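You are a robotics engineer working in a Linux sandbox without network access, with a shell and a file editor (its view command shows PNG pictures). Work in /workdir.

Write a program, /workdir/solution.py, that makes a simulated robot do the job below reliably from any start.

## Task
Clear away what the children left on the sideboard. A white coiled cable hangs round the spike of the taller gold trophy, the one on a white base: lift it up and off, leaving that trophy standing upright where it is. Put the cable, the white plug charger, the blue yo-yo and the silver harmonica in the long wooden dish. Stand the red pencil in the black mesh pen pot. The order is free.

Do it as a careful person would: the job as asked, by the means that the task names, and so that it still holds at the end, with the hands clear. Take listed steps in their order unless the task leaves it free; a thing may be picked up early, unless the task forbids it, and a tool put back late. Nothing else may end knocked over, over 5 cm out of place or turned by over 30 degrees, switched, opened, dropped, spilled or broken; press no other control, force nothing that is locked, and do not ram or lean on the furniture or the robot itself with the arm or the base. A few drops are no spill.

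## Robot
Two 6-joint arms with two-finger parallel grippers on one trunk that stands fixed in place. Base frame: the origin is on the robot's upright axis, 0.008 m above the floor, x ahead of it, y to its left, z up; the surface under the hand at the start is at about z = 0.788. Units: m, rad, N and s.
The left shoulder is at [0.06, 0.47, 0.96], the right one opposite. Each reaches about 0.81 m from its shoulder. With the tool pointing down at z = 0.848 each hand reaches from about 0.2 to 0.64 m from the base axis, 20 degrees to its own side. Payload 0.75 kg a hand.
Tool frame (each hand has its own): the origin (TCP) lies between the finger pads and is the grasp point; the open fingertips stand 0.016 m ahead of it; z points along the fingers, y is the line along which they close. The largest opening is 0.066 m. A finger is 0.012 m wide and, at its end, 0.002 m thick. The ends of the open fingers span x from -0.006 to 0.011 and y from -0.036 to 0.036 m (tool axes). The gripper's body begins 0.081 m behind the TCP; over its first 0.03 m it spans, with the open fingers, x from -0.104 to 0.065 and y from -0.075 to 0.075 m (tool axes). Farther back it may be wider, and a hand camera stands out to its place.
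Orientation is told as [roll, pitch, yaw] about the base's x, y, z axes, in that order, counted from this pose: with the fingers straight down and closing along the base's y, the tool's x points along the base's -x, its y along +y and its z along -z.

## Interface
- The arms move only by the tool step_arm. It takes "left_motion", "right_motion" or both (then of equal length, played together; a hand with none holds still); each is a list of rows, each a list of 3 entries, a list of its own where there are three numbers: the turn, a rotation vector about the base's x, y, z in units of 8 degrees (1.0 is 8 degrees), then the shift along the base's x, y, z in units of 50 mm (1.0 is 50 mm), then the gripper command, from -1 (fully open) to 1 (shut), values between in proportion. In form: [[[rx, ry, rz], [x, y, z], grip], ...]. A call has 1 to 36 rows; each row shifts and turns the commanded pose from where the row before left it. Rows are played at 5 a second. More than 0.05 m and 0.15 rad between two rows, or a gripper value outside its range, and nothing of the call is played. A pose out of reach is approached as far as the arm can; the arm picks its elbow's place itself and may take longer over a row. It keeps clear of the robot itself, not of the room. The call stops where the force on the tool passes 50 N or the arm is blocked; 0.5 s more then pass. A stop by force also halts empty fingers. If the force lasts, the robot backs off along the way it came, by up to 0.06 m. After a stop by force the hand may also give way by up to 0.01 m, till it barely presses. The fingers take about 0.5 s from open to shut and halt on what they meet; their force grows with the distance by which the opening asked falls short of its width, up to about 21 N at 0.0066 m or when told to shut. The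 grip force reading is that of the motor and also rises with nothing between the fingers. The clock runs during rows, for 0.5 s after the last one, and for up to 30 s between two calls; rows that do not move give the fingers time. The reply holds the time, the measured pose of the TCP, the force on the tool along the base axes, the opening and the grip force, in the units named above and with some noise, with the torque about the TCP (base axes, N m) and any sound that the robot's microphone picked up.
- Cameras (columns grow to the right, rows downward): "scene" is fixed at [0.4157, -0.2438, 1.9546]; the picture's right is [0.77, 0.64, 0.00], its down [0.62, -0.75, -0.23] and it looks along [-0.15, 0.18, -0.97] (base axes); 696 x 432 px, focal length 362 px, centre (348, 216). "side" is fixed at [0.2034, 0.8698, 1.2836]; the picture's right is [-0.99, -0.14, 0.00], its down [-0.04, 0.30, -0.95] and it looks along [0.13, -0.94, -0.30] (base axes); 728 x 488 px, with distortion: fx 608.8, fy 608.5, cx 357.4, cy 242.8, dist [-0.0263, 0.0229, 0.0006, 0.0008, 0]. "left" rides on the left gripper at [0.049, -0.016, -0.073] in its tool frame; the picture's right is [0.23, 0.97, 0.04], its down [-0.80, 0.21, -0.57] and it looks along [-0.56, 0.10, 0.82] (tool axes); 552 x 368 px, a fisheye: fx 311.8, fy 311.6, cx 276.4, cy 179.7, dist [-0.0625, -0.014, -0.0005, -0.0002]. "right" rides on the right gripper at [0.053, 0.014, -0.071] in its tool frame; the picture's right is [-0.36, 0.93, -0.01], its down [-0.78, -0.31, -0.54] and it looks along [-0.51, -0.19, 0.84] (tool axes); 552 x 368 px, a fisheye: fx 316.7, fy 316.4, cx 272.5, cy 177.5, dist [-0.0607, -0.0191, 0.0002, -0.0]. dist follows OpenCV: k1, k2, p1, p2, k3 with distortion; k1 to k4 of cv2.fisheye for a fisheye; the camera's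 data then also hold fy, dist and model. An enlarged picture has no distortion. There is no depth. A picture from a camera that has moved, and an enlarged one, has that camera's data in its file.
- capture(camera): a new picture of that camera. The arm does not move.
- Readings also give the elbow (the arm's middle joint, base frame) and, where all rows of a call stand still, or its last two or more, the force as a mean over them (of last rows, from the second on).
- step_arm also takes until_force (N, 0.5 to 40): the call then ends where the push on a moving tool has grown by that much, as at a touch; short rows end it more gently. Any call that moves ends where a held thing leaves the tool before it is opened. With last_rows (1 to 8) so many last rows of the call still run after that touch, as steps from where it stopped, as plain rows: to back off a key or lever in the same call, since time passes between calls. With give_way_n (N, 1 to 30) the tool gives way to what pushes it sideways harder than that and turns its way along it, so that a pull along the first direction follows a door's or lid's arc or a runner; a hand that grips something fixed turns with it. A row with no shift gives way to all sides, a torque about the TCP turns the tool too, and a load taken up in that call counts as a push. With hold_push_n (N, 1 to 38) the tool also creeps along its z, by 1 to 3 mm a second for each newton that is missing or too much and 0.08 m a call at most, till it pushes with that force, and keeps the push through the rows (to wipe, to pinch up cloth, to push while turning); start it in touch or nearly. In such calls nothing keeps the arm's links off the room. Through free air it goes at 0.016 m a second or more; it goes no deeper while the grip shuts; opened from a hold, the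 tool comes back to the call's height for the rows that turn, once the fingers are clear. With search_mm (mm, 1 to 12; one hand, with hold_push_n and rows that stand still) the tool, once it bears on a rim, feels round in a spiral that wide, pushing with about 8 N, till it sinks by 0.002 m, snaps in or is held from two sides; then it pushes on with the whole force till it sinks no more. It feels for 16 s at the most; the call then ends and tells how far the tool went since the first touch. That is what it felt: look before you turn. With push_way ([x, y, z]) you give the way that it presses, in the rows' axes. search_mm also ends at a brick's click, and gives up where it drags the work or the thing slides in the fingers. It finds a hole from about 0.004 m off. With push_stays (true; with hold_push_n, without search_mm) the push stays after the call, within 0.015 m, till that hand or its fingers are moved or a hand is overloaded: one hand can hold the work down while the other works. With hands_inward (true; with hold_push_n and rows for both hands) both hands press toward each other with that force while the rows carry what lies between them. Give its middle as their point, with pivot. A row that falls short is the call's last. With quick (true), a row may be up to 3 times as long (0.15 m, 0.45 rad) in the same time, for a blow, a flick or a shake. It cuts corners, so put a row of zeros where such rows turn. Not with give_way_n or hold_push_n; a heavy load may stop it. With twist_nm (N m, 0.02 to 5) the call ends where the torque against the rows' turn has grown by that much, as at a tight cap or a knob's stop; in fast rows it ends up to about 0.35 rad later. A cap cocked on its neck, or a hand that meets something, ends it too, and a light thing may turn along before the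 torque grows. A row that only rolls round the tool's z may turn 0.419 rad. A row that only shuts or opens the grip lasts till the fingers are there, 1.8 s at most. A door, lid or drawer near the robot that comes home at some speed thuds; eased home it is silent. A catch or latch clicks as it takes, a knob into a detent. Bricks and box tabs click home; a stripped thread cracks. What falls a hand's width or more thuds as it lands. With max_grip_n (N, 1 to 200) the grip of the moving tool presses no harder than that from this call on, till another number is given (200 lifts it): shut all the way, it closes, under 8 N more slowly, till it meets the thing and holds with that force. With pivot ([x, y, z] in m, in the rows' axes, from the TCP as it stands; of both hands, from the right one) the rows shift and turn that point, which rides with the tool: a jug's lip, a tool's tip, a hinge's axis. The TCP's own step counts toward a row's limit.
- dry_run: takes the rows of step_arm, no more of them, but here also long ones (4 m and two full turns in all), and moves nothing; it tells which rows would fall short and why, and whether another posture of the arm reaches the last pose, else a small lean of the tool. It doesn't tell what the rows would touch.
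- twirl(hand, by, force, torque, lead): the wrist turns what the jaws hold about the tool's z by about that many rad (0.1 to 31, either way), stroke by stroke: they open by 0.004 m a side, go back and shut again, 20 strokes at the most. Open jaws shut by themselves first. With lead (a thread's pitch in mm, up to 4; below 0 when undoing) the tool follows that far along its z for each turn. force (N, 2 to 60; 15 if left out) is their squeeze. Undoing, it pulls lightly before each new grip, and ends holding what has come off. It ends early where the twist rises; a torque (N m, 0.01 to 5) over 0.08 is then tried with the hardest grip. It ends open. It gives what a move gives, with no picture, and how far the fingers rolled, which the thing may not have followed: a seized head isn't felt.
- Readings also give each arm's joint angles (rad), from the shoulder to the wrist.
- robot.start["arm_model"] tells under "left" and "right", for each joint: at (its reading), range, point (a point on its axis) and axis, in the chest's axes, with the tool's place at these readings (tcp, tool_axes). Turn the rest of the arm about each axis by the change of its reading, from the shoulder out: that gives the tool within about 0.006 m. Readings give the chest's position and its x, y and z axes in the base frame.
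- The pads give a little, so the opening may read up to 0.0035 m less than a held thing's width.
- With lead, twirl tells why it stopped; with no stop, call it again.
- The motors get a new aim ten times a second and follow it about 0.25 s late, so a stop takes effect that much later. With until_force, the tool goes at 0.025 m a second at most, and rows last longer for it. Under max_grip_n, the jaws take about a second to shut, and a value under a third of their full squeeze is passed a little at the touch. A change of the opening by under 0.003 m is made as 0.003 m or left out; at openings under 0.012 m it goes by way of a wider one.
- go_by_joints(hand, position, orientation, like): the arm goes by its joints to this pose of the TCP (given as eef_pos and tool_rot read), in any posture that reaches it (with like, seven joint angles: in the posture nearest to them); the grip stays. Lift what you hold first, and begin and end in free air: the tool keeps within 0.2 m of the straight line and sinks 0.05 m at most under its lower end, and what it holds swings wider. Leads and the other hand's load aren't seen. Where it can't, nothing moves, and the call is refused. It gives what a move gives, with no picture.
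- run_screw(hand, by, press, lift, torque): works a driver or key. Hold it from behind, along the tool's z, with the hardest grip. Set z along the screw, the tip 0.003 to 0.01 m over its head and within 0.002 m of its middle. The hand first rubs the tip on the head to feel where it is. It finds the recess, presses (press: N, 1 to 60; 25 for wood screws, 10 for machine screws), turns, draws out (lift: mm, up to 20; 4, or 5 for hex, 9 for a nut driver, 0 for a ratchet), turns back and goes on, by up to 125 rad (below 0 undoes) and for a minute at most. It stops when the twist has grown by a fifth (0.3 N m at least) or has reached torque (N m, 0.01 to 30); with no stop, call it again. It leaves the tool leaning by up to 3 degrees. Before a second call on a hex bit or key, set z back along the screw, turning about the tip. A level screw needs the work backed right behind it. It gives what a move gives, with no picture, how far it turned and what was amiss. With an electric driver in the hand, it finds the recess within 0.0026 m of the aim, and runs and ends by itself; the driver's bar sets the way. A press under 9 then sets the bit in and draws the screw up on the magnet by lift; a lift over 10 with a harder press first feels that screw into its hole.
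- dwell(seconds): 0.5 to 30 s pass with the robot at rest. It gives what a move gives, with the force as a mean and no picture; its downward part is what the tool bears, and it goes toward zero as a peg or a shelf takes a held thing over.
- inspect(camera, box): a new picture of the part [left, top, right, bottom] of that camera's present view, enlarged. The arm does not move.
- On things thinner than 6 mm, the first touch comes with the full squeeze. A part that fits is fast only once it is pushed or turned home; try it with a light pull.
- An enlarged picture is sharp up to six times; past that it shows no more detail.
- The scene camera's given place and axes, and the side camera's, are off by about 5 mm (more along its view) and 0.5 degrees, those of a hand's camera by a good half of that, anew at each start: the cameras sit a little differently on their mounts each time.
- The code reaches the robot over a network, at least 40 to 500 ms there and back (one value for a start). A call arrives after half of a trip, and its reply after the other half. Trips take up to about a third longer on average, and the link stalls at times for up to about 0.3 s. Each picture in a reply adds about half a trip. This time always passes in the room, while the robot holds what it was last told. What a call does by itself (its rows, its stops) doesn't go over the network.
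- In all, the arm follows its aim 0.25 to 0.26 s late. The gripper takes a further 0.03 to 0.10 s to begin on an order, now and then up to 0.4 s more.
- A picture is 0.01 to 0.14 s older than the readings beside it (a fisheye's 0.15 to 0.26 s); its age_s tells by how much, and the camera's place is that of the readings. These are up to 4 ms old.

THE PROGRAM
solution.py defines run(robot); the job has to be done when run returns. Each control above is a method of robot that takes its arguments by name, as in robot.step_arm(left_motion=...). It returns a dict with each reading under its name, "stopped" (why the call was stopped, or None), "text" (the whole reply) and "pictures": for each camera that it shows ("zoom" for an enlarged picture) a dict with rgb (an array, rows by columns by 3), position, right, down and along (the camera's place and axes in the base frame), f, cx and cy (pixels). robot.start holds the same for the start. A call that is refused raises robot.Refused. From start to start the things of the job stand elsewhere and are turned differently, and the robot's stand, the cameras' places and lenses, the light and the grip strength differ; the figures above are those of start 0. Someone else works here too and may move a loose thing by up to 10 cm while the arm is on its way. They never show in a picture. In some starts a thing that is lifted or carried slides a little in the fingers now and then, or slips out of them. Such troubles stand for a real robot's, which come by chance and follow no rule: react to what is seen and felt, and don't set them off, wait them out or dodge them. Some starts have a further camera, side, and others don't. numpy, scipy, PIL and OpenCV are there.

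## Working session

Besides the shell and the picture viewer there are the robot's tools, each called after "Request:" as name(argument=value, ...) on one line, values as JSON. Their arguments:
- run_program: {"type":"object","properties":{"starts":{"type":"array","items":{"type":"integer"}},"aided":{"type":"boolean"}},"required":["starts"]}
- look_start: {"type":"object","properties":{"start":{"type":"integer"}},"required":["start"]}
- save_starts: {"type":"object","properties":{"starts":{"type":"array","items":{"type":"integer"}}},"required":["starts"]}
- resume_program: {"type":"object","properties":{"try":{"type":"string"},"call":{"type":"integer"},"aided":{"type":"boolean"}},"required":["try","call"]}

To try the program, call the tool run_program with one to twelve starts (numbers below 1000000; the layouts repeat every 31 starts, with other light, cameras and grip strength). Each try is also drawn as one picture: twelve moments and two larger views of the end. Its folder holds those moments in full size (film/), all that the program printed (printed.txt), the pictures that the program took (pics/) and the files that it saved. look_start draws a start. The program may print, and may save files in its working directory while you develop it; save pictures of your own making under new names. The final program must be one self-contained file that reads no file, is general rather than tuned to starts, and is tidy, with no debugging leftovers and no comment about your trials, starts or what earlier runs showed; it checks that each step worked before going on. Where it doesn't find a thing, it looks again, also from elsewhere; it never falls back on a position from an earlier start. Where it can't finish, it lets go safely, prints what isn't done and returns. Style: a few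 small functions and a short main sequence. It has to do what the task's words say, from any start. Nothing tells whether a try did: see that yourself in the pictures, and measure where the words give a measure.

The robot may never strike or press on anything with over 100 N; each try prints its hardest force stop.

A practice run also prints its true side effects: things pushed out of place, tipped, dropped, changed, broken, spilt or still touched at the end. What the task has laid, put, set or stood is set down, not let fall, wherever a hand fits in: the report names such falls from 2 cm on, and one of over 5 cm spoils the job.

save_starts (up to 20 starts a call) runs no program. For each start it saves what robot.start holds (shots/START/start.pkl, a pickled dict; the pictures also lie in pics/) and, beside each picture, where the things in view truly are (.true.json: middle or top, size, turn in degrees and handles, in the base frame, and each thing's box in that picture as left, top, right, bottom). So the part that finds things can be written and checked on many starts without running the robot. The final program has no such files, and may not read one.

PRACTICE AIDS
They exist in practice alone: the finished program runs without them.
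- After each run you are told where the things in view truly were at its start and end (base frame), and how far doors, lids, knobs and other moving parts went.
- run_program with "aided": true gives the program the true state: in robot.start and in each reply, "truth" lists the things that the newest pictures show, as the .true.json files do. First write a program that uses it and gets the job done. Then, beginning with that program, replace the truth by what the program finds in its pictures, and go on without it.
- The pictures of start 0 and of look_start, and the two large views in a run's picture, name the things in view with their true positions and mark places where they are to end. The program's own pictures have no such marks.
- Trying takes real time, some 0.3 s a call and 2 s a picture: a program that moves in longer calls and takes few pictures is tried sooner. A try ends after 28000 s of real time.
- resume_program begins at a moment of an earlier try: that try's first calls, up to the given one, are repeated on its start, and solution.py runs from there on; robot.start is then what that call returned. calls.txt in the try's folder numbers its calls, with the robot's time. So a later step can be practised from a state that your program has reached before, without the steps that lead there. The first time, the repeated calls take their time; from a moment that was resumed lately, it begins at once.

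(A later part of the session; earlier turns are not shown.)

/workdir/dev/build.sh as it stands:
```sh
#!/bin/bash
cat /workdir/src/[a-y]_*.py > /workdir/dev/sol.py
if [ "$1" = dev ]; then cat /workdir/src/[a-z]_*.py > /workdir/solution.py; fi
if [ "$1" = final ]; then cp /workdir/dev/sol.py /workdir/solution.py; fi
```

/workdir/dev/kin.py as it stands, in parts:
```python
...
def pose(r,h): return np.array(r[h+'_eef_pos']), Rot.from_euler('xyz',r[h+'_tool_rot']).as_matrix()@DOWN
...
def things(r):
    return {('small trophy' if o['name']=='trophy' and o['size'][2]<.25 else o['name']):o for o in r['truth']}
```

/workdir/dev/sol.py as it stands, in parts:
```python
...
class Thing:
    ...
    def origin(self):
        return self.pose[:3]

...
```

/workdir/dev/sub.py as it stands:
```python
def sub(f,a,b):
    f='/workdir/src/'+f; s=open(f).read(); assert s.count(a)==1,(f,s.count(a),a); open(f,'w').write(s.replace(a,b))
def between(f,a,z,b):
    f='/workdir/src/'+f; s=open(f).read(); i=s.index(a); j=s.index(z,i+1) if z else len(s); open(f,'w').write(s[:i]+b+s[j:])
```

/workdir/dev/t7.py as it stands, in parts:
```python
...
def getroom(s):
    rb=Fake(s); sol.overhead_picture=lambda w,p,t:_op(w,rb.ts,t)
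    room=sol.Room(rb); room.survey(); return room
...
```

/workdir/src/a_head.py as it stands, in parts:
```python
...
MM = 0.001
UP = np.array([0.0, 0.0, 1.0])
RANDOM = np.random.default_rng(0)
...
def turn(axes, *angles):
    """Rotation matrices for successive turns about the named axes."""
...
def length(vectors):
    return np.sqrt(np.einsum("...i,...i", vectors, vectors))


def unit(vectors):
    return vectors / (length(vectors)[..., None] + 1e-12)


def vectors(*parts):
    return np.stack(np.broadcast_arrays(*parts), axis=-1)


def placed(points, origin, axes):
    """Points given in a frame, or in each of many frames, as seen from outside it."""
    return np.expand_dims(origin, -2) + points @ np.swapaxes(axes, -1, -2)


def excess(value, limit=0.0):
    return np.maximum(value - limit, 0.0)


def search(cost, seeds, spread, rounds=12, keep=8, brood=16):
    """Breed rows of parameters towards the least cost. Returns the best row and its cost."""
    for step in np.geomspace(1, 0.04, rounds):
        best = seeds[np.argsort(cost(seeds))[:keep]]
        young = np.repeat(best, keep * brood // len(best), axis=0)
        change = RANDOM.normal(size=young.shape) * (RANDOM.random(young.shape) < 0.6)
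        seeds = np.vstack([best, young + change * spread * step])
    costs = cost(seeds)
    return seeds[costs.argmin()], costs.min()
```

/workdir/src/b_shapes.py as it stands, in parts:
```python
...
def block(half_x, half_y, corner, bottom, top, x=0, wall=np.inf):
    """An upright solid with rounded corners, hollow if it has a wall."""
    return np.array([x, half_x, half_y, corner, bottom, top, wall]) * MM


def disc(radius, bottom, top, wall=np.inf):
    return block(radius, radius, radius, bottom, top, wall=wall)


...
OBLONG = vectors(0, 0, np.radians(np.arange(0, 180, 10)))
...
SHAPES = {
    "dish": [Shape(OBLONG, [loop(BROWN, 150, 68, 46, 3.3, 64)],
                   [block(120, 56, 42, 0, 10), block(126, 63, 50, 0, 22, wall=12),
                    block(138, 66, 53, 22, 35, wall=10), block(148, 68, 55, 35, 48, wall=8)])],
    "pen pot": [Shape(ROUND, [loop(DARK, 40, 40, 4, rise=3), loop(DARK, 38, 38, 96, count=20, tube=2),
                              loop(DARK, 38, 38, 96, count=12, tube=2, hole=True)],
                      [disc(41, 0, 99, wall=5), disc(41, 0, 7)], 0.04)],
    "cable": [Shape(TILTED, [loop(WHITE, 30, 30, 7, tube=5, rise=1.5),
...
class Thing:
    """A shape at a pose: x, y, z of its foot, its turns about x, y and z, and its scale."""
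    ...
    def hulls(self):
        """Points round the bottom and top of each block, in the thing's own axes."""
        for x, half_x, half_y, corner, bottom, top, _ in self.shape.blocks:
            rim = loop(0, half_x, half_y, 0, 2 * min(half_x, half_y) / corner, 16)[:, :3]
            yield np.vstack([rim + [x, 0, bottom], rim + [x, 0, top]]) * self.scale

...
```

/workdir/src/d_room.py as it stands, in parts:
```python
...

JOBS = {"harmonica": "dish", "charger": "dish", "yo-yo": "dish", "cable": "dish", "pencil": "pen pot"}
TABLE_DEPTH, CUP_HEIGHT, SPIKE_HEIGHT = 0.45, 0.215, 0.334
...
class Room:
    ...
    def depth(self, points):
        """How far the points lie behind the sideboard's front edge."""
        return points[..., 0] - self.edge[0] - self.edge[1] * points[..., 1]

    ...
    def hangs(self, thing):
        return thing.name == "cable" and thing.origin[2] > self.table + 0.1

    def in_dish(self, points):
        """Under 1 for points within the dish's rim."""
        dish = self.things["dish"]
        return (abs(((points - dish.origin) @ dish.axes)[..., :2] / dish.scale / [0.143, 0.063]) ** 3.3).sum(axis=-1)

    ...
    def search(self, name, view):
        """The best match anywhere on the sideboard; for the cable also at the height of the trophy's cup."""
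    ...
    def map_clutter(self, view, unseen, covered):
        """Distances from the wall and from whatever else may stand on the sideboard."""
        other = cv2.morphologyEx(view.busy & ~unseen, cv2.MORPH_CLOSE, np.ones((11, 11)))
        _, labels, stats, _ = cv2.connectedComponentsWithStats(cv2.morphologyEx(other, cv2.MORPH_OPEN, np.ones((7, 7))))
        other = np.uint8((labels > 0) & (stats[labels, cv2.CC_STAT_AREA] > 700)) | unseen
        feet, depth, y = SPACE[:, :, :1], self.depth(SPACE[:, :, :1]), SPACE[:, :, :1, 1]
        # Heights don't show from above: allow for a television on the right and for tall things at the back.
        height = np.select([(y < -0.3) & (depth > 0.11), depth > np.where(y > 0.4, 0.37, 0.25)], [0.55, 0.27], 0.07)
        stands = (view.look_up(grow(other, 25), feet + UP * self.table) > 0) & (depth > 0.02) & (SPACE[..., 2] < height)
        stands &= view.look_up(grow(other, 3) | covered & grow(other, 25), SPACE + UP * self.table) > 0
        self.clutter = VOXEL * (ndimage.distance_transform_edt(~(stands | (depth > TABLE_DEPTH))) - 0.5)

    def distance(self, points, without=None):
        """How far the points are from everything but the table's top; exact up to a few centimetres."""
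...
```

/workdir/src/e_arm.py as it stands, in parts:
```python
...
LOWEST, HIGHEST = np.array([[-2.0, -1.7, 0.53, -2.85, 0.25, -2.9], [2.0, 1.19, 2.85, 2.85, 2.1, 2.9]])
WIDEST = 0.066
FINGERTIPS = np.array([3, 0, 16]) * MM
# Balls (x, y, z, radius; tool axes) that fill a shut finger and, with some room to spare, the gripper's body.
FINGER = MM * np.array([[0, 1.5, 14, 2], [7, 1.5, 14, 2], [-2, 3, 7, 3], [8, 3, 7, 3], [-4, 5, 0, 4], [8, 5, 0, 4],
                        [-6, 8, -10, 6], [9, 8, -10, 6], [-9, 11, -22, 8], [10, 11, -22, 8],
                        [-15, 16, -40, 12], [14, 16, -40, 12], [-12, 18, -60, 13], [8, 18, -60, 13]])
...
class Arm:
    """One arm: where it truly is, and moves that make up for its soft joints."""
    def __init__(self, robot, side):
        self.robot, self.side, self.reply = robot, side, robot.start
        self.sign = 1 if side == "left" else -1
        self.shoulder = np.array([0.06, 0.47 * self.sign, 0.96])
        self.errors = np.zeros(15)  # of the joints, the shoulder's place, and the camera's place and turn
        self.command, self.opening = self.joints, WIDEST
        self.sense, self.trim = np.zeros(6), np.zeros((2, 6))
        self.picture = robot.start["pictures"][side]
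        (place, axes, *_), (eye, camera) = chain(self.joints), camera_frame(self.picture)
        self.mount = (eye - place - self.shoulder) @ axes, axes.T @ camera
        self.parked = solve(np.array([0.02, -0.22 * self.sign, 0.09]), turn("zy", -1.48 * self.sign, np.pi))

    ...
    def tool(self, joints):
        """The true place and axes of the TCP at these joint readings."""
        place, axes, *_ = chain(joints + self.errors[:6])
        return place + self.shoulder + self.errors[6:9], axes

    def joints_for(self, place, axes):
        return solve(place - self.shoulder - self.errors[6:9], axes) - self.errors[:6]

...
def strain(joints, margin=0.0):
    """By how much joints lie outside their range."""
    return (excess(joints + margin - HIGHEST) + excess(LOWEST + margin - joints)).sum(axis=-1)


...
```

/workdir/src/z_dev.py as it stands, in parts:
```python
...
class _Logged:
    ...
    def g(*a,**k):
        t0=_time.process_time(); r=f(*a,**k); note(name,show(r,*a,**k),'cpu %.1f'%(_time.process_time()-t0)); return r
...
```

View /workdir/view/m1.png

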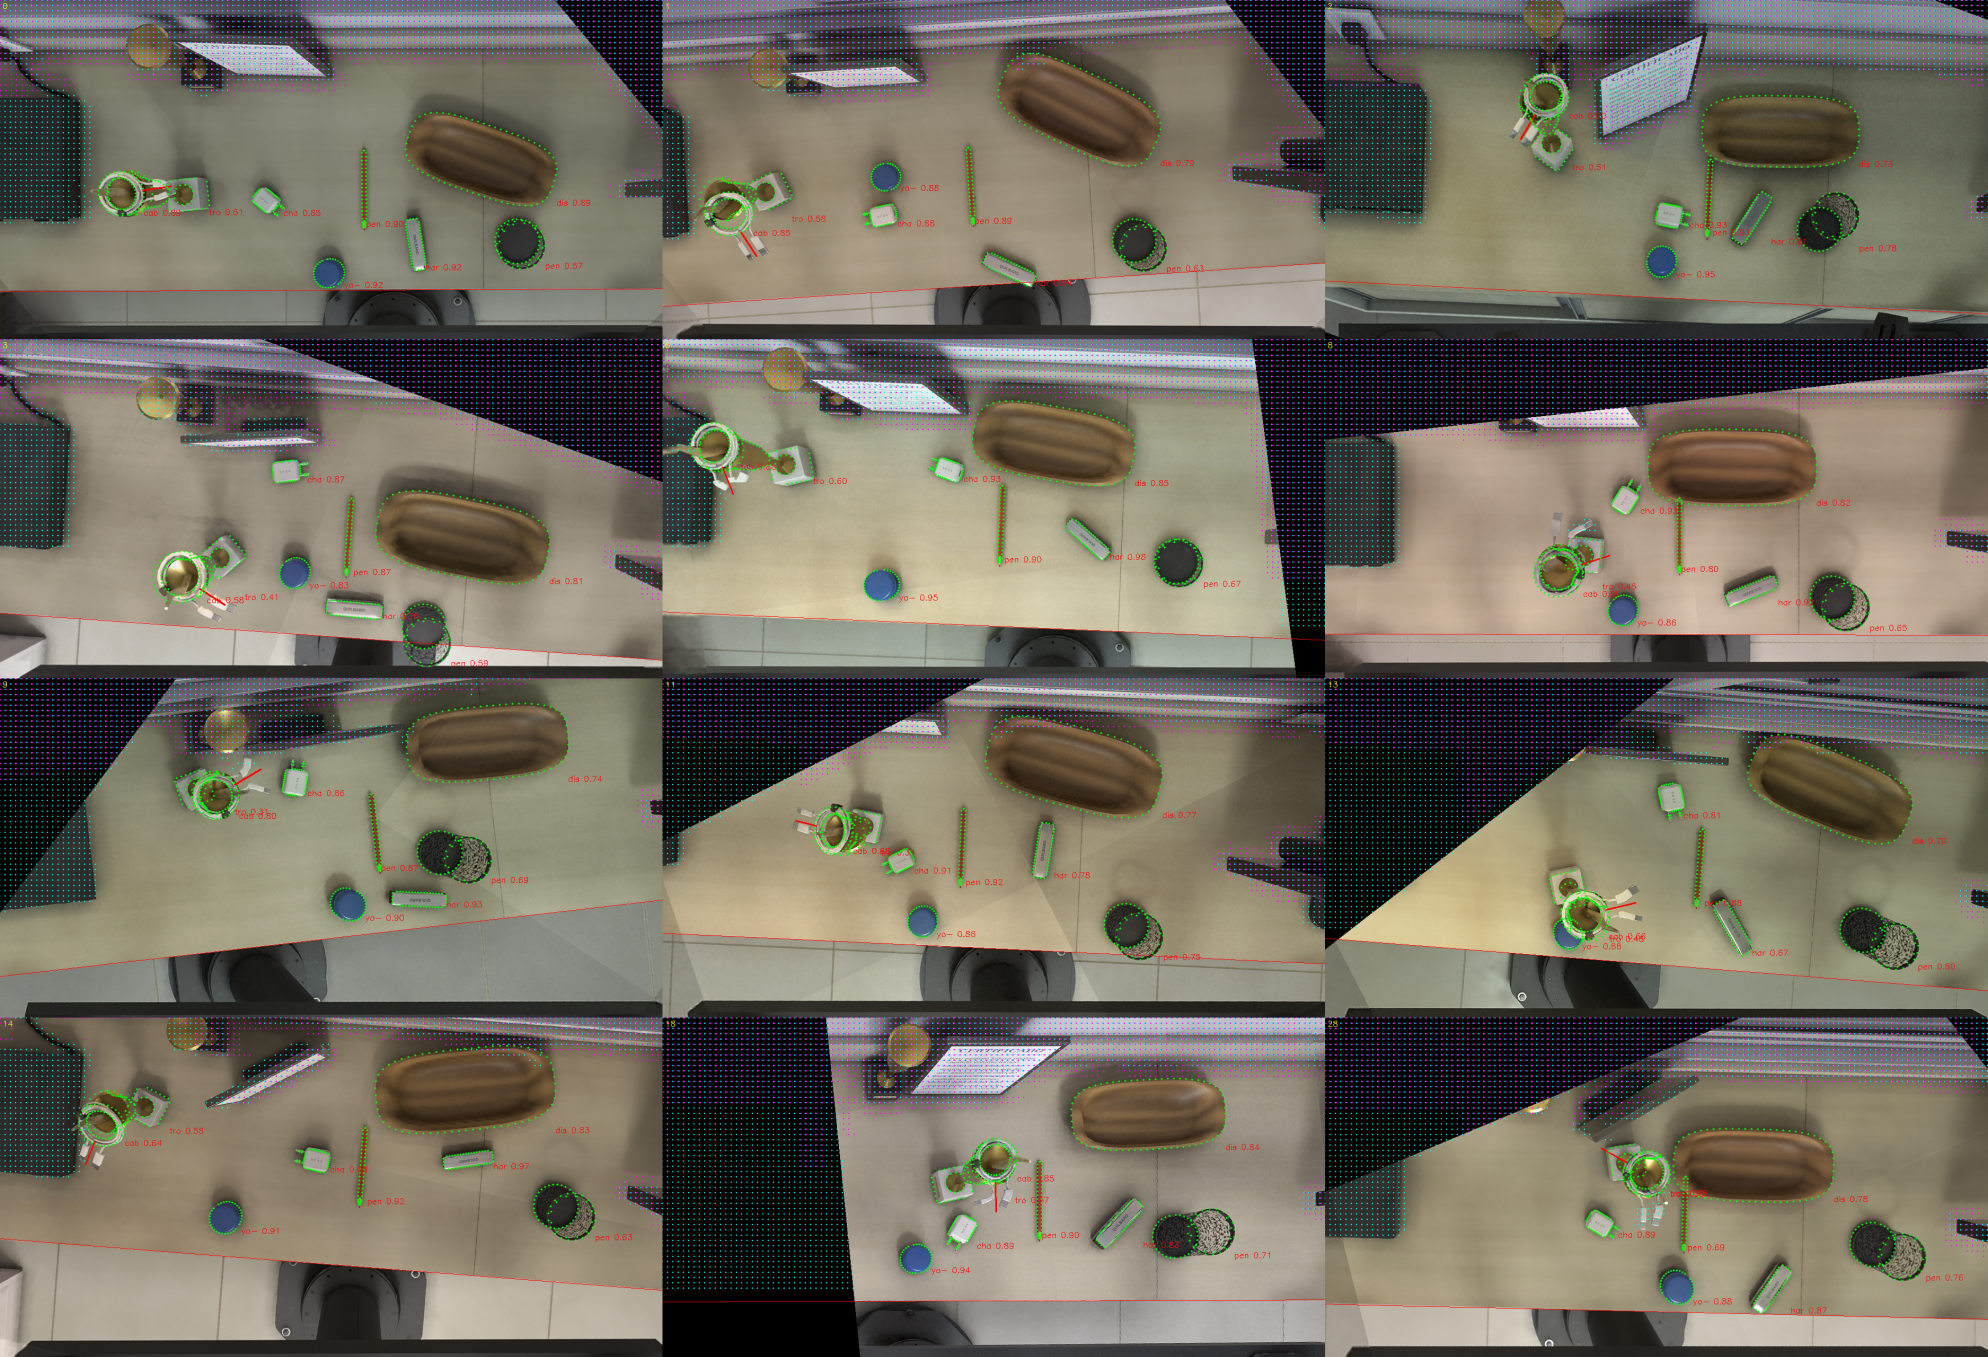

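```bash
cd /workdir; cat > src/g_plan.py <<'EOF'
# ---------------------------------------------------------------- Planning a move

# A move is a row of numbers, each within plus or minus these limits.
LIMITS = np.array([7, 1, 1.0, 0.3,  # the grip: heading, place along the thing, lean, and cant of the jaws
                   0.4, 0.4, 0.5,  # turns about x, y and z while lifting
                   1, 1, 1, 0.25, 0.25, 7])  # where to put it: two coordinates, extra height, and three turns
GRIP, LIFT, PUT = slice(0, 4), slice(4, 7), slice(7, 13)
HOVER, GRIPPED, FREED, LIFTED, ABOVE, SET_DOWN, WITHDRAWN = range(7)
FLOORS = {"table": 0.0, "dish": 0.01, "pen pot": 0.006}
WORKABLE = 10  # the highest cost of a move that is still made


def jaws(thing, spare):
    """The opening that leaves this much to spare round a thing."""
    return min(thing.shape.width * thing.scale + spare, WIDEST)


def hold_on(thing, heading, along, lean, cant):
    """The TCP's place and axes for a grip, in the thing's own axes."""
    _, half_length, half_width, *_, top, _ = thing.shape.blocks[0] * thing.scale
    if thing.shape.attitudes is OBLONG:
        heading = np.pi * np.round(heading / np.pi)
    if thing.name == "cable":
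        contact = turn("z", heading)[:, :, 1] * np.copysign(0.03 * thing.scale, along)[:, None] + UP * top / 2
    else:
        contact = vectors(along * excess(half_length - max(half_width, 0.018)), 0, top / 2)
    lowest, leaning, canting = {"pencil": (-1.5 * MM, 0.9, 0.4), "cable": (1.5 * MM, 0.8, 0.6)}.get(thing.name, (4 * MM, 1, 1))
    axes = turn("zxy", heading, cant * canting, np.pi - lean * leaning)
    corner = abs(axes[:, 2, :2]) @ [5.5 * MM, jaws(thing, 0.008) / 2]
    beyond_contact = np.minimum((top / 2 - lowest - corner) / -axes[:, 2, 2], 0.018)
    return contact + beyond_contact[:, None] * axes[:, :, 2] - axes @ FINGERTIPS, axes


def lifted(room, thing, tilt_x, tilt_y, spin):
    """Two poses of the thing on its way up. The hanging cable is centred on the spike and raised past its tip."""
    if not room.hangs(thing):
        return [(thing.origin + UP * 0.06 * share, turn("xyz", *0.5 * share * np.array([tilt_x, tilt_y, spin])) @ thing.axes)
                for share in (0.4, 1)]
    trophy = room.things["trophy"]
    over_tip = SPIKE_HEIGHT * trophy.scale + 0.022 + 0.035 * np.hypot(tilt_x, tilt_y)
    return [(trophy.origin + UP * (CUP_HEIGHT * trophy.scale + 0.025), turn("xyz", *thing.pose[3:6] * [0.6, 0.6, 1])),
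            (trophy.origin + UP * over_tip[:, None], turn("xyz", tilt_x, tilt_y, thing.pose[5] + spin))]


def laid(room, thing, goal, along, u, v, extra, tilt_x, tilt_y, yaw):
    """The thing's origin and axes when it is let go. In the pen pot the end that is held is up."""
    axes = turn("xyzy", tilt_x, tilt_y, yaw, np.copysign(np.pi / 2 * (goal == "pen pot"), -along))
    if goal == "table":
        y = 0.35 * v
        spot = vectors(room.edge[0] + room.edge[1] * y + 0.19 + 0.14 * u, y, room.table)
    else:
        reach = (0.11, 0.04) if goal == "dish" else (0.005, 0.005)
        spot = placed(vectors(u * reach[0], v * reach[1], 0), room.things[goal].origin, room.things[goal].axes)
    bottom = (axes[:, 2] @ np.vstack([*thing.hulls()]).T).min(axis=1)
    return spot + UP * (FLOORS[goal] + 3 * MM + 0.035 * excess(extra) - bottom)[:, None], axes


def waypoints(room, thing, goal, choices):
    """For each choice, the TCP's places and axes from HOVER to WITHDRAWN, and the thing's corners in tool axes."""
    hold, hold_axes = hold_on(thing, *choices[:, GRIP].T)
    spot, spot_axes = laid(room, thing, goal, choices[:, 1], *choices[:, PUT].T)
    above = spot + UP * {"table": 0.04, "dish": 0.06, "pen pot": 0.115}[goal]
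    poses = [(thing.origin, thing.axes)] * 2 + lifted(room, thing, *choices[:, LIFT].T) + [(above, spot_axes)] + [(spot, spot_axes)] * 2
    places = np.stack([origin + (axes @ hold[:, :, None])[:, :, 0] for origin, axes in poses], axis=1)
    tools = np.stack([axes @ hold_axes for _, axes in poses], axis=1)
    places[:, [HOVER, WITHDRAWN]] += 0.06 * unit(0.5 * UP - tools[:, [HOVER, WITHDRAWN], :, 2])
    return places, tools, (np.vstack([*thing.hulls()]) - hold[:, None]) @ hold_axes


def awkwardness(room, arm, thing, goal, choices):
    """The cost of moves for being out of reach, for a poor grip and for a poor place to put the thing."""
    places, tools, corners = waypoints(room, thing, goal, choices)
    joints = arm.joints_for(places, tools)
    jumps = excess(abs(np.delete(np.diff(joints, axis=1), LIFTED, axis=1)), 0.9).sum(axis=(1, 2))
    cost = 200 * (strain(joints, 0.03).sum(axis=1) + jumps + excess(abs(choices), LIMITS).sum(axis=1))
    cost += (choices / LIMITS) ** 2 @ [0, thing.name != "cable" and goal != "pen pot", 1, 1.5, 0.5, 0.5, 0.3, 0, 0, 0, 1, 1, 0]
    cost += 6 * excess(choices[:, PUT][:, 2]) + 0.1 * abs(joints[:, ABOVE] - joints[:, LIFTED])[:, 3:].sum(axis=1)
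    lying = placed(corners, places[:, SET_DOWN], tools[:, SET_DOWN])
    if goal == "dish":  # fill it from the end that is farther from the right arm
        dish = room.things["dish"]
        cost += 15 * (0.1 - ((lying - dish.origin) @ dish.axes[:, 0] * np.sign(dish.axes[1, 0])).min(axis=1))
        cost += 20 * excess(room.in_dish(lying).max(axis=1), 0.75)
    if goal == "table":  # well onto the sideboard, and handy for the right arm
        way = lying.mean(axis=1) - SHOULDERS["right"]
        cost += 25 * excess(length(way[:, :2]), 0.45) + 300 * excess(0.04 - room.depth(lying).min(axis=1))
        if thing.shape.attitudes is OBLONG:
            cost += 2 * (unit(way) * tools[:, SET_DOWN, :, 1]).sum(axis=1) ** 2
    return cost


def tightness(room, arm, thing, goal, choices, first):
    """The cost of moves, from the given waypoint on, for coming close to things."""
    places, tools, corners = waypoints(room, thing, goal, choices)
    stops, spares = np.array([[0, 1], [0.5, 0.016], [0.8, 0.016], [1, 0.016], [2, 0], [2.4, 0], [2.7, 0], [3, 0],
                              [4, 0], [4.4, 0], [4.7, 0], [5, 0.01], [5.3, 0.01], [6, 0.01]]).T
    shares = excess(1 - abs(stops[:, None] - np.arange(7)))
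    joints = shares @ arm.joints_for(places, tools)
    openings = np.broadcast_to([jaws(thing, spare) for spare in spares], joints.shape[:2])
    gaps = arm.gaps(room, joints, openings, thing.name)
    fingers, body = gaps[..., :2 * len(FINGER)].min(axis=-1), gaps[..., 2 * len(FINGER):].min(axis=-1)
    load = room.distance(placed(corners[:, None], *arm.tool(joints[:, 7:12])), thing.name).min(axis=(1, 2))
    cost = 10 * excess(1 - load / MM) + np.exp(-excess(load) / (0.015 if goal == "table" else 3 * MM))
    for part in ((stops <= LIFTED) & (stops >= first), stops >= ABOVE):
        for gap, least in ((fingers[:, part].min(axis=1) / MM, 1.5), (body[:, part].min(axis=1) / MM, 6)):
            cost += 3 * excess(least - gap) + 2 * np.exp(-excess(gap, least) / (2 * least))
    return cost


@dataclass
class Move:
    """How an arm is to take a thing and put it in or on the goal."""
    arm: Arm
    thing: Thing
    goal: str
    choice: np.ndarray
    cost: float

    def poses(self, room):
        places, tools, _ = waypoints(room, self.thing, self.goal, self.choice[None])
        return list(zip(places[0], tools[0]))

    def load(self, room):
        return self.thing.name, waypoints(room, self.thing, self.goal, self.choice[None])[2][0]

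    def result(self, room):
        """The thing as it will lie."""
        origins, axes = laid(room, self.thing, self.goal, *self.choice[np.r_[1, PUT], None])
        return replace(self.thing, pose=np.r_[origins[0, :2], room.table + FLOORS[self.goal], 0, 0, self.choice[-1], self.thing.scale])


def plan(room, arm, thing, goal, held=None):
    """The best move that can be found. If the thing is already held by a move, its grip is kept."""
    def cost(choices):
        return awkwardness(room, arm, thing, goal, choices) + tightness(room, arm, thing, goal, choices, LIFTED if held else HOVER)

    seeds = RANDOM.uniform(-1, 1, (6000, 13)) * np.minimum(LIMITS, np.pi) * [1, 1, 1, 0.7, 0.7, 0.7, 0.3, 1, 1, 0.3, 0.5, 0.5, 1]
    spread = np.array([0.5, 0.4, 0.3, 0.1, 0.15, 0.15, 0.15, 0.25, 0.25, 0.2, 0.08, 0.08, 0.5])
    if held:
        seeds[:, :PUT.start], spread[:PUT.start] = held.choice[:PUT.start], 0
    seeds = seeds[np.argsort(excess(awkwardness(room, arm, thing, goal, seeds), 8))[:400]]
    return Move(arm, thing, goal, *search(cost, seeds, spread, rounds=25))


def best_move(room, arms, name):
    """A move that takes a thing to its goal or, failing that, to where the right arm can. None if there is none."""
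    for goal in (JOBS[name], "table"):
        move = min((plan(room, arm, room.things[name], goal) for arm in arms), key=lambda move: move.cost)
        if move.cost < WORKABLE:
            return move
    return None


EOF
cd dev; python - <<'EOF'
from sub import *
sub('e_arm.py','WIDEST = 0.066\n','SHOULDERS = {"left": np.array([0.06, 0.47, 0.96]), "right": np.array([0.06, -0.47, 0.96])}\nWIDEST = 0.066\n')
sub('e_arm.py','self.shoulder = np.array([0.06, 0.47 * self.sign, 0.96])','self.shoulder = SHOULDERS[side]')
sub('b_shapes.py','[block(120, 56, 42, 0, 10), block(126','[block(126')
sub('b_shapes.py','[disc(41, 0, 99, wall=5), disc(41, 0, 7)]','[disc(41, 0, 99, wall=5)]')
sub('d_room.py','other = cv2.morphologyEx(view.busy & ~unseen, cv2.MORPH_CLOSE, np.ones((11, 11)))','other = np.uint8(ndimage.binary_fill_holes(cv2.morphologyEx(view.busy & ~unseen, cv2.MORPH_CLOSE, np.ones((11, 11)))))')
sub('a_head.py','''        young = np.repeat(best, keep * brood // len(best), axis=0)
''','''        young = np.repeat(best, keep * brood // len(best), axis=0)
''')
EOF
./build.sh; cat > mkrooms.py <<'EOF'
from t7 import *
R={}
for s in S:
    room=getroom(s); room.robot=None; room.pic=room.view.picture; room.view=None; R[s]=(room,{n:(sol.SHAPES[n].index(t.shape),t.pose) for n,t in room.things.items()}); room.things={}
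pickle.dump(R,open('/tmp/rooms.pkl','wb'))
EOF
python mkrooms.py; cat > t11.py <<'EOF'
from t7 import *
R=pickle.load(open('/tmp/rooms.pkl','rb'))
def get(s):
    room,th=R[s]; room.things={n:sol.Thing(n,sol.SHAPES[n][k],p.copy()) for n,(k,p) in th.items()}
    class B: start=load(s)
    return room,[sol.Arm(B,'left'),sol.Arm(B,'right')]
if __name__=='__main__':
  for s in map(int,sys.argv[1:]):
    room,arms=get(s); t0=time.time(); line=''
    for n in ('yo-yo','charger','harmonica','cable','pencil'):
        for k in range(2):
            ms=[sol.plan(room,a,room.things[n],sol.JOBS[n]) for a in arms]; m=min(ms,key=lambda m:m.cost)
            if m.cost>10 and k==0: ms+=[sol.plan(room,a,room.things[n],'table') for a in arms]; m=min(ms[2:],key=lambda m:m.cost)
            line+=' |%s '%n[:3]+' '.join('%.0f'%x.cost for x in ms)
            room.things[n]=m.result(room)
            if m.goal!='table': break
    print(s,line,'%.0fs'%(time.time()-t0),flush=True)
EOF
export OMP_NUM_THREADS=1; python t11.py 0 1 2 3 6 8 > /tmp/a.txt 2>&1 & python t11.py 9 11 13 14 18 28; wait; cat /tmp/a.txt
```

```text
Traceback (most recent call last):
  File "/workdir/dev/t11.py", line 12, in <module>
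    ms=[sol.plan(room,a,room.things[n],sol.JOBS[n]) for a in arms]; m=min(ms,key=lambda m:m.cost)
        ~~~~~~~~^^^^^^^^^^^^^^^^^^^^^^^^^^^^^^^^^^^
  File "/workdir/dev/sol.py", line 1047, in plan
    seeds = seeds[np.argsort(excess(awkwardness(room, arm, thing, goal, seeds), 8))[:400]]
                                    ~~~~~~~~~~~^^^^^^^^^^^^^^^^^^^^^^^^^^^^^^^
  File "/workdir/dev/sol.py", line 979, in awkwardness
    places, tools, corners = waypoints(room, thing, goal, choices)
                             ~~~~~~~~~^^^^^^^^^^^^^^^^^^^^^^^^^^^^
  File "/workdir/dev/sol.py", line 973, in waypoints
    places[:, [HOVER, WITHDRAWN]] += 0.06 * unit(0.5 * UP - tools[:, [HOVER, WITHDRAWN], :, 2])
ValueError: operands could not be broadcast together with shapes (6000,2,3) (2,6000,3) (6000,2,3) Traceback (most recent call last):
  File "/workdir/dev/t11.py", line 12, in <module>
    ms=[sol.plan(room,a,room.things[n],sol.JOBS[n]) for a in arms]; m=min(ms,key=lambda m:m.cost)
        ~~~~~~~~^^^^^^^^^^^^^^^^^^^^^^^^^^^^^^^^^^^
  File "/workdir/dev/sol.py", line 1047, in plan
    seeds = seeds[np.argsort(excess(awkwardness(room, arm, thing, goal, seeds), 8))[:400]]
                                    ~~~~~~~~~~~^^^^^^^^^^^^^^^^^^^^^^^^^^^^^^^
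  File "/workdir/dev/sol.py", line 979, in awkwardness
    places, tools, corners = waypoints(room, thing, goal, choices)
                             ~~~~~~~~~^^^^^^^^^^^^^^^^^^^^^^^^^^^^
  File "/workdir/dev/sol.py", line 973, in waypoints
    places[:, [HOVER, WITHDRAWN]] += 0.06 * unit(0.5 * UP - tools[:, [HOVER, WITHDRAWN], :, 2])
ValueError: operands could not be broadcast together with shapes (6000,2,3) (2,6000,3) (6000,2,3) 
```

```bash
cd /workdir/dev; python - <<'EOF'
from sub import *
sub('g_plan.py','tools[:, [HOVER, WITHDRAWN], :, 2])','tools[..., 2][:, [HOVER, WITHDRAWN]])')
EOF
./build.sh; cat > both.sh <<'EOF'
#!/bin/bash
export OMP_NUM_THREADS=1; python $1 0 1 2 3 6 8 > /tmp/a.txt 2>&1 & python $1 9 11 13 14 18 28 > /tmp/b.txt 2>&1; wait; cat /tmp/a.txt /tmp/b.txt
EOF
chmod +x both.sh; ./both.sh t11.py
```

```text
0  |yo- 13 1 |cha 16 4 |har 99 4 |cab 24 259 3 199 |cab 11 7 |pen 233 1 20s
1  |yo- 7 167 |cha 8 64 |har 9 3 |cab 11 1313 3 357 |cab 54 6 |pen 0 1 19s
2  |yo- 6 1 |cha 8 2 |har 10 4 |cab 15 197 5 202 |cab 10 7 |pen 3 1 22s
3  |yo- 5 2 |cha 141 147 136 147 |cha 7 3 |har 8 3 |cab 11 54 9 57 |cab 9 7 |pen 1 1 29s
6  |yo- 4 4 |cha 14 19 3 15 |cha 10 3 |har 57 4 |cab 12 206 4 215 |cab 9 7 |pen 265 1 26s
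8  |yo- 8 2 |cha 112 51 61 49 |cha 821 3 |har 9 4 |cab 54 11 4 4 |cab 8 7 |pen 4 1 28s
9  |yo- 198 2 |cha 198 143 4 142 |cha 174 3 |har 113 5 |cab 199 202 6 199 |cab 166 7 |pen 3 2 25s
11  |yo- 30 3 |cha 13 130 2 118 |cha 6 3 |har 7 4 |cab 12 205 3 369 |cab 12 7 |pen 1 3 26s
13  |yo- 334 4 |cha 209 4 |har 294 4 |cab 338 121 2 121 |cab 337 7 |pen 325 1 19s
14  |yo- 93 56 1 52 |yo- 103 2 |cha 136 4 |har 373 4 |cab 141 318 3 203 |cab 179 6 |pen 710 1 23s
18  |yo- 49 2 |cha 93 6 |har 28 5 |cab 117 38 9 24 |cab 51 7 |pen 249 0 20s
28  |yo- 4 2 |cha 8 5 |har 60 3 |cab 15 22 5 9 |cab 35 7 |pen 527 1 21s
```

```bash
cd /workdir/dev; python - <<'EOF'
from sub import *
between('g_plan.py','# A move is a row','def lifted','''# A move is a row of numbers, each within plus or minus its limit. The price is the cost of using all of that.
LIMITS, PRICES = np.array([
    (7, 0), (1, 1), (1.05, 1), (0.3, 1.5), (0.75, 3), (1, 1),  # the grip: heading, where along, lean, cant, skew, height
    (0.4, 0.5), (0.4, 0.5), (0.5, 0.3),  # turns about x, y and z while lifting
    (1, 0), (1, 0), (1, 0), (0.25, 1), (0.25, 1), (7, 0)]).T  # the new place: two coordinates, extra height, three turns
GRIP, LIFT, PUT = slice(0, 6), slice(6, 9), slice(9, 15)
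HOVER, GRIPPED, FREED, LIFTED, ABOVE, SET_DOWN, WITHDRAWN = range(7)
FLOORS = {"table": 0.0, "dish": 0.01, "pen pot": 0.006}
WORKABLE = 20  # the highest cost of a move that is still made


def jaws(thing, spare, skew=0.0):
    """The opening that leaves this much to spare round a thing. Only the charger may be taken askew."""
    across = thing.shape.width * thing.scale + 0.03 * abs(skew) * (thing.name == "charger")
    return np.minimum(across + spare, WIDEST)


def hold_on(thing, heading, along, lean, cant, skew, height):
    """The TCP's place and axes for a grip, in the thing's own axes."""
    _, half_length, half_width, *_, top, _ = thing.shape.blocks[0] * thing.scale
    if thing.shape.attitudes is OBLONG:
        heading = np.pi * np.round(heading / np.pi) + skew * (thing.name == "charger")
    if thing.name == "cable":
        contact = turn("z", heading)[:, :, 1] * np.copysign(0.03 * thing.scale, along)[:, None] + UP * top / 2
    else:
        contact = vectors(along * excess(half_length, half_width + 0.3 * excess(half_length, 0.03)), 0,
                          top / 2 + 0.25 * abs(height) * excess(top, 0.008))
    lowest, leaning, canting = {"pencil": (-1.5 * MM, 0.85, 0.4), "cable": (1.5 * MM, 0.75, 0.6)}.get(thing.name, (4 * MM, 1, 1))
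    axes = turn("zxy", heading, cant * canting, np.pi - lean * leaning)
    corner = abs(axes[:, 2, 0]) * 5.5 * MM + abs(axes[:, 2, 1]) * jaws(thing, 0.008, skew) / 2
    past_contact = np.minimum((top / 2 - lowest - corner) / -axes[:, 2, 2], 0.018)
    tips = contact + excess(past_contact)[:, None] * axes[:, :, 2] + (excess(-past_contact) * -axes[:, 2, 2])[:, None] * UP
    return tips - axes @ FINGERTIPS, axes


''')
sub('g_plan.py','cost = 200 * (strain','cost = 1000 * (strain')
sub('g_plan.py','''(choices / LIMITS) ** 2 @ [0, thing.name != "cable" and goal != "pen pot", 1, 1.5, 0.5, 0.5, 0.3, 0, 0, 0, 1, 1, 0]''','''(choices / LIMITS) ** 2 @ PRICES''')
sub('g_plan.py','''    openings = np.broadcast_to([jaws(thing, spare) for spare in spares], joints.shape[:2])
    gaps = arm.gaps(room, joints, openings, thing.name)''','''    gaps = arm.gaps(room, joints, jaws(thing, spares, choices[:, 4:5]), thing.name)''')
between('g_plan.py','    seeds = RANDOM.uniform(-1, 1, (6000','    if held','''    spread = np.array([0.5, 0.4, 0.3, 0.1, 0.25, 0.4, 0.15, 0.15, 0.15, 0.25, 0.25, 0.2, 0.08, 0.08, 0.5])
    seeds = RANDOM.uniform(-1, 1, (6000, len(LIMITS))) * np.minimum(LIMITS, 6.3 * spread)
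''')
between('g_plan.py','def best_move',None,'''def best_move(room, arms, thing, held=None):
    """A move that takes a thing to its goal or else to where the right arm can go on. None if there is none."""
    def cheapest(goal):
        return min((plan(room, arm, thing, goal, held) for arm in arms), key=lambda move: move.cost)

    move = cheapest(JOBS[thing.name])
    if move.cost > 9:
        relay = cheapest("table")
        move = relay if relay.cost + 6 < move.cost and (move.cost > WORKABLE or thing.origin[1] > 0) else move
    return move if move.cost < WORKABLE else None


''')
sub('d_room.py','{"harmonica": "dish", "charger": "dish", "yo-yo": "dish",','{"yo-yo": "dish", "charger": "dish", "harmonica": "dish",')
EOF
./build.sh; ./both.sh t11.py
```

```text
0  |yo- 11 1 |cha 26 4 |har 107 4 |cab 14 2887 8 2847 |cab 79 6 |pen 572 2 19s
1  |yo- 7 1556 |cha 9 106 |har 10 3 |cab 70 6662 3 6665 |cab 75 7 |pen 1 1 19s
2  |yo- 6 1 |cha 9 2 |har 9 4 |cab 38 2221 7 2242 |cab 25 7 |pen 7 2 22s
3  |yo- 5 1 |cha 128 63 96 64 |cha 9 3 |har 8 4 |cab 16 238 10 218 |cab 14 7 |pen 1 1 29s
6  |yo- 4 5 |cha 12 11 2 9 |cha 8 3 |har 244 4 |cab 20 7971 4 7995 |cab 10 7 |pen 1230 2 27s
8  |yo- 8 2 |cha 22 15 18 16 |cha 8 2 |har 8 4 |cab 11 18 4 4 |cab 9 7 |pen 6 2 29s
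9  |yo- 644 2 |cha 485 267 4 250 |cha 496 3 |har 352 5 |cab 547 5676 5 5726 |cab 556 7 |pen 5 3 24s
11  |yo- 7 3 |cha 10 131 |har 8 4 |cab 51 4784 4 4685 |cab 36 7 |pen 1 4 20s
13  |yo- 1001 4 |cha 1434 4 |har 645 7 |cab 1394 659 3 626 |cab 1516 6 |pen 1519 1 20s
14  |yo- 265 239 1 317 |yo- 230 2 |cha 227 4 |har 2019 4 |cab 173 8064 3 7978 |cab 297 7 |pen 3578 1 24s
18  |yo- 110 2 |cha 71 5 |har 51 5 |cab 102 52 11 91 |cab 154 8 |pen 660 1 21s
28  |yo- 4 1 |cha 10 4 |har 12 4 |cab 19 63 11 54 |cab 11 8 |pen 2643 2 22s
```

```bash
cd /workdir/dev; cat > why.py <<'EOF'
import numpy as np, sol
def why(room,m):
    P=m.poses(room); arm=m.arm; print(arm.side,m.thing.name,m.goal,'%.1f'%m.cost,'awk %.1f'%sol.awkwardness(room,arm,m.thing,m.goal,m.choice[None])[0],np.round(m.choice,2).tolist()); line='   '
    for k,(p,R) in enumerate(P):
        q=arm.joints_for(p,R); g=arm.gaps(room,q,sol.jaws(m.thing,[1,.016,0,0,0,.01,.01][k],m.choice[4]),m.thing.name)
        line+=' [%d s%.2f f%.0f b%.0f(%d)]'%(k,sol.strain(q,.03),g[:28].min()*1e3,g[28:].min()*1e3,g[28:].argmin())
    print(line)
EOF
cat > t12.py <<'EOF'
from t11 import *
from why import why
for s in(3,8):
    room,arms=get(s)
    for n in('yo-yo','harmonica','cable','pencil'): del room.things[n]
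    for a in arms:
        ms=[sol.plan(room,a,room.things['charger'],'table') for _ in range(6)]; print([round(m.cost) for m in ms]); why(room,min(ms,key=lambda m:m.cost))
for s in(3,18,28):
    room,arms=get(s)
    for n in('yo-yo','harmonica','charger','pencil'): del room.things[n]
    ms=[sol.plan(room,arms[0],room.things['cable'],'table') for _ in range(6)]; print([round(m.cost) for m in ms]); why(room,min(ms,key=lambda m:m.cost))
EOF
python t12.py
```

```text
[67, 66, 106, 65, 67, 63]
left charger table 63.2 awk 8.1 [-0.58, 0.99, -0.61, 0.27, -0.74, 0.39, 0.01, 0.0, 0.11, -0.84, -0.28, 0.28, -0.01, -0.01, 2.08]
    [0 s0.00 f17 b42(10)] [1 s0.00 f4 b16(10)] [2 s0.00 f2 b20(9)] [3 s0.00 f2 b14(9)] [4 s0.00 f17 b55(0)] [5 s0.00 f17 b22(0)] [6 s0.00 f41 b58(20)]
[68, 67, 64, 60, 66, 62]
right charger table 60.4 awk 6.4 [2.0, 0.82, 0.88, -0.14, -0.72, 0.42, 0.31, 0.07, 0.17, -0.61, -0.98, -0.18, 0.03, 0.18, -1.4]
    [0 s0.00 f29 b43(10)] [1 s0.00 f6 b11(15)] [2 s0.00 f4 b13(0)] [3 s0.00 f6 b11(0)] [4 s0.00 f22 b29(9)] [5 s0.00 f20 b26(9)] [6 s0.00 f39 b26(5)]
[9, 8, 8, 7, 7, 8]
left charger table 6.7 awk 4.3 [-1.02, -0.23, 0.26, -0.25, -0.44, -0.65, -0.22, 0.02, 0.08, -0.65, -0.32, -0.25, -0.19, 0.03, 1.29]
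    [0 s0.00 f39 b6(10)] [1 s0.00 f17 b6(21)] [2 s0.00 f43 b8(10)] [3 s0.00 f48 b7(10)] [4 s0.00 f65 b43(22)] [5 s0.00 f24 b43(22)] [6 s0.00 f73 b30(14)]
[8, 14, 8, 10, 10, 9]
right charger table 8.1 awk 5.2 [0.4, 0.05, 0.63, 0.3, 0.67, -0.27, 0.16, -0.09, 0.08, -0.57, -0.53, -0.39, 0.05, -0.07, 3.15]
    [0 s0.00 f27 b6(9)] [1 s0.00 f4 b8(9)] [2 s0.00 f17 b10(9)] [3 s0.00 f34 b8(9)] [4 s0.00 f64 b75(15)] [5 s0.00 f22 b52(15)] [6 s0.00 f77 b80(15)]
[11, 11, 12, 14, 8, 10]
left cable table 8.1 awk 5.9 [-3.03, -0.12, -1.05, -0.09, 0.0, 0.05, -0.07, -0.16, -0.05, -0.13, 0.01, -0.27, 0.03, 0.14, -0.34]
    [0 s0.00 f14 b46(9)] [1 s0.00 f4 b17(9)] [2 s0.00 f6 b18(9)] [3 s0.00 f36 b87(3)] [4 s0.00 f68 b51(10)] [5 s0.00 f28 b26(10)] [6 s0.00 f83 b26(10)]
[9, 9, 10, 8, 11, 10]
left cable table 8.3 awk 2.4 [-1.91, 0.06, -1.05, -0.1, -0.11, -0.06, -0.28, -0.3, -0.2, -0.49, -0.42, -0.3, 0.1, -0.15, -3.27]
    [0 s0.00 f18 b19(10)] [1 s0.00 f1 b24(15)] [2 s0.00 f6 b19(15)] [3 s0.00 f31 b80(10)] [4 s0.00 f65 b58(10)] [5 s0.00 f24 b24(10)] [6 s0.00 f79 b33(10)]
[5, 9, 4, 9, 4, 4]
left cable table 4.0 awk 2.1 [-1.18, 0.03, 1.05, -0.23, 0.02, 0.03, -0.11, -0.05, -0.09, -0.69, -0.54, -0.04, 0.09, 0.02, 0.32]
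    [0 s0.00 f20 b67(0)] [1 s0.00 f3 b27(10)] [2 s0.00 f7 b27(1)] [3 s0.00 f29 b87(15)] [4 s0.00 f61 b48(14)] [5 s0.00 f21 b34(15)] [6 s0.00 f74 b37(14)]
```

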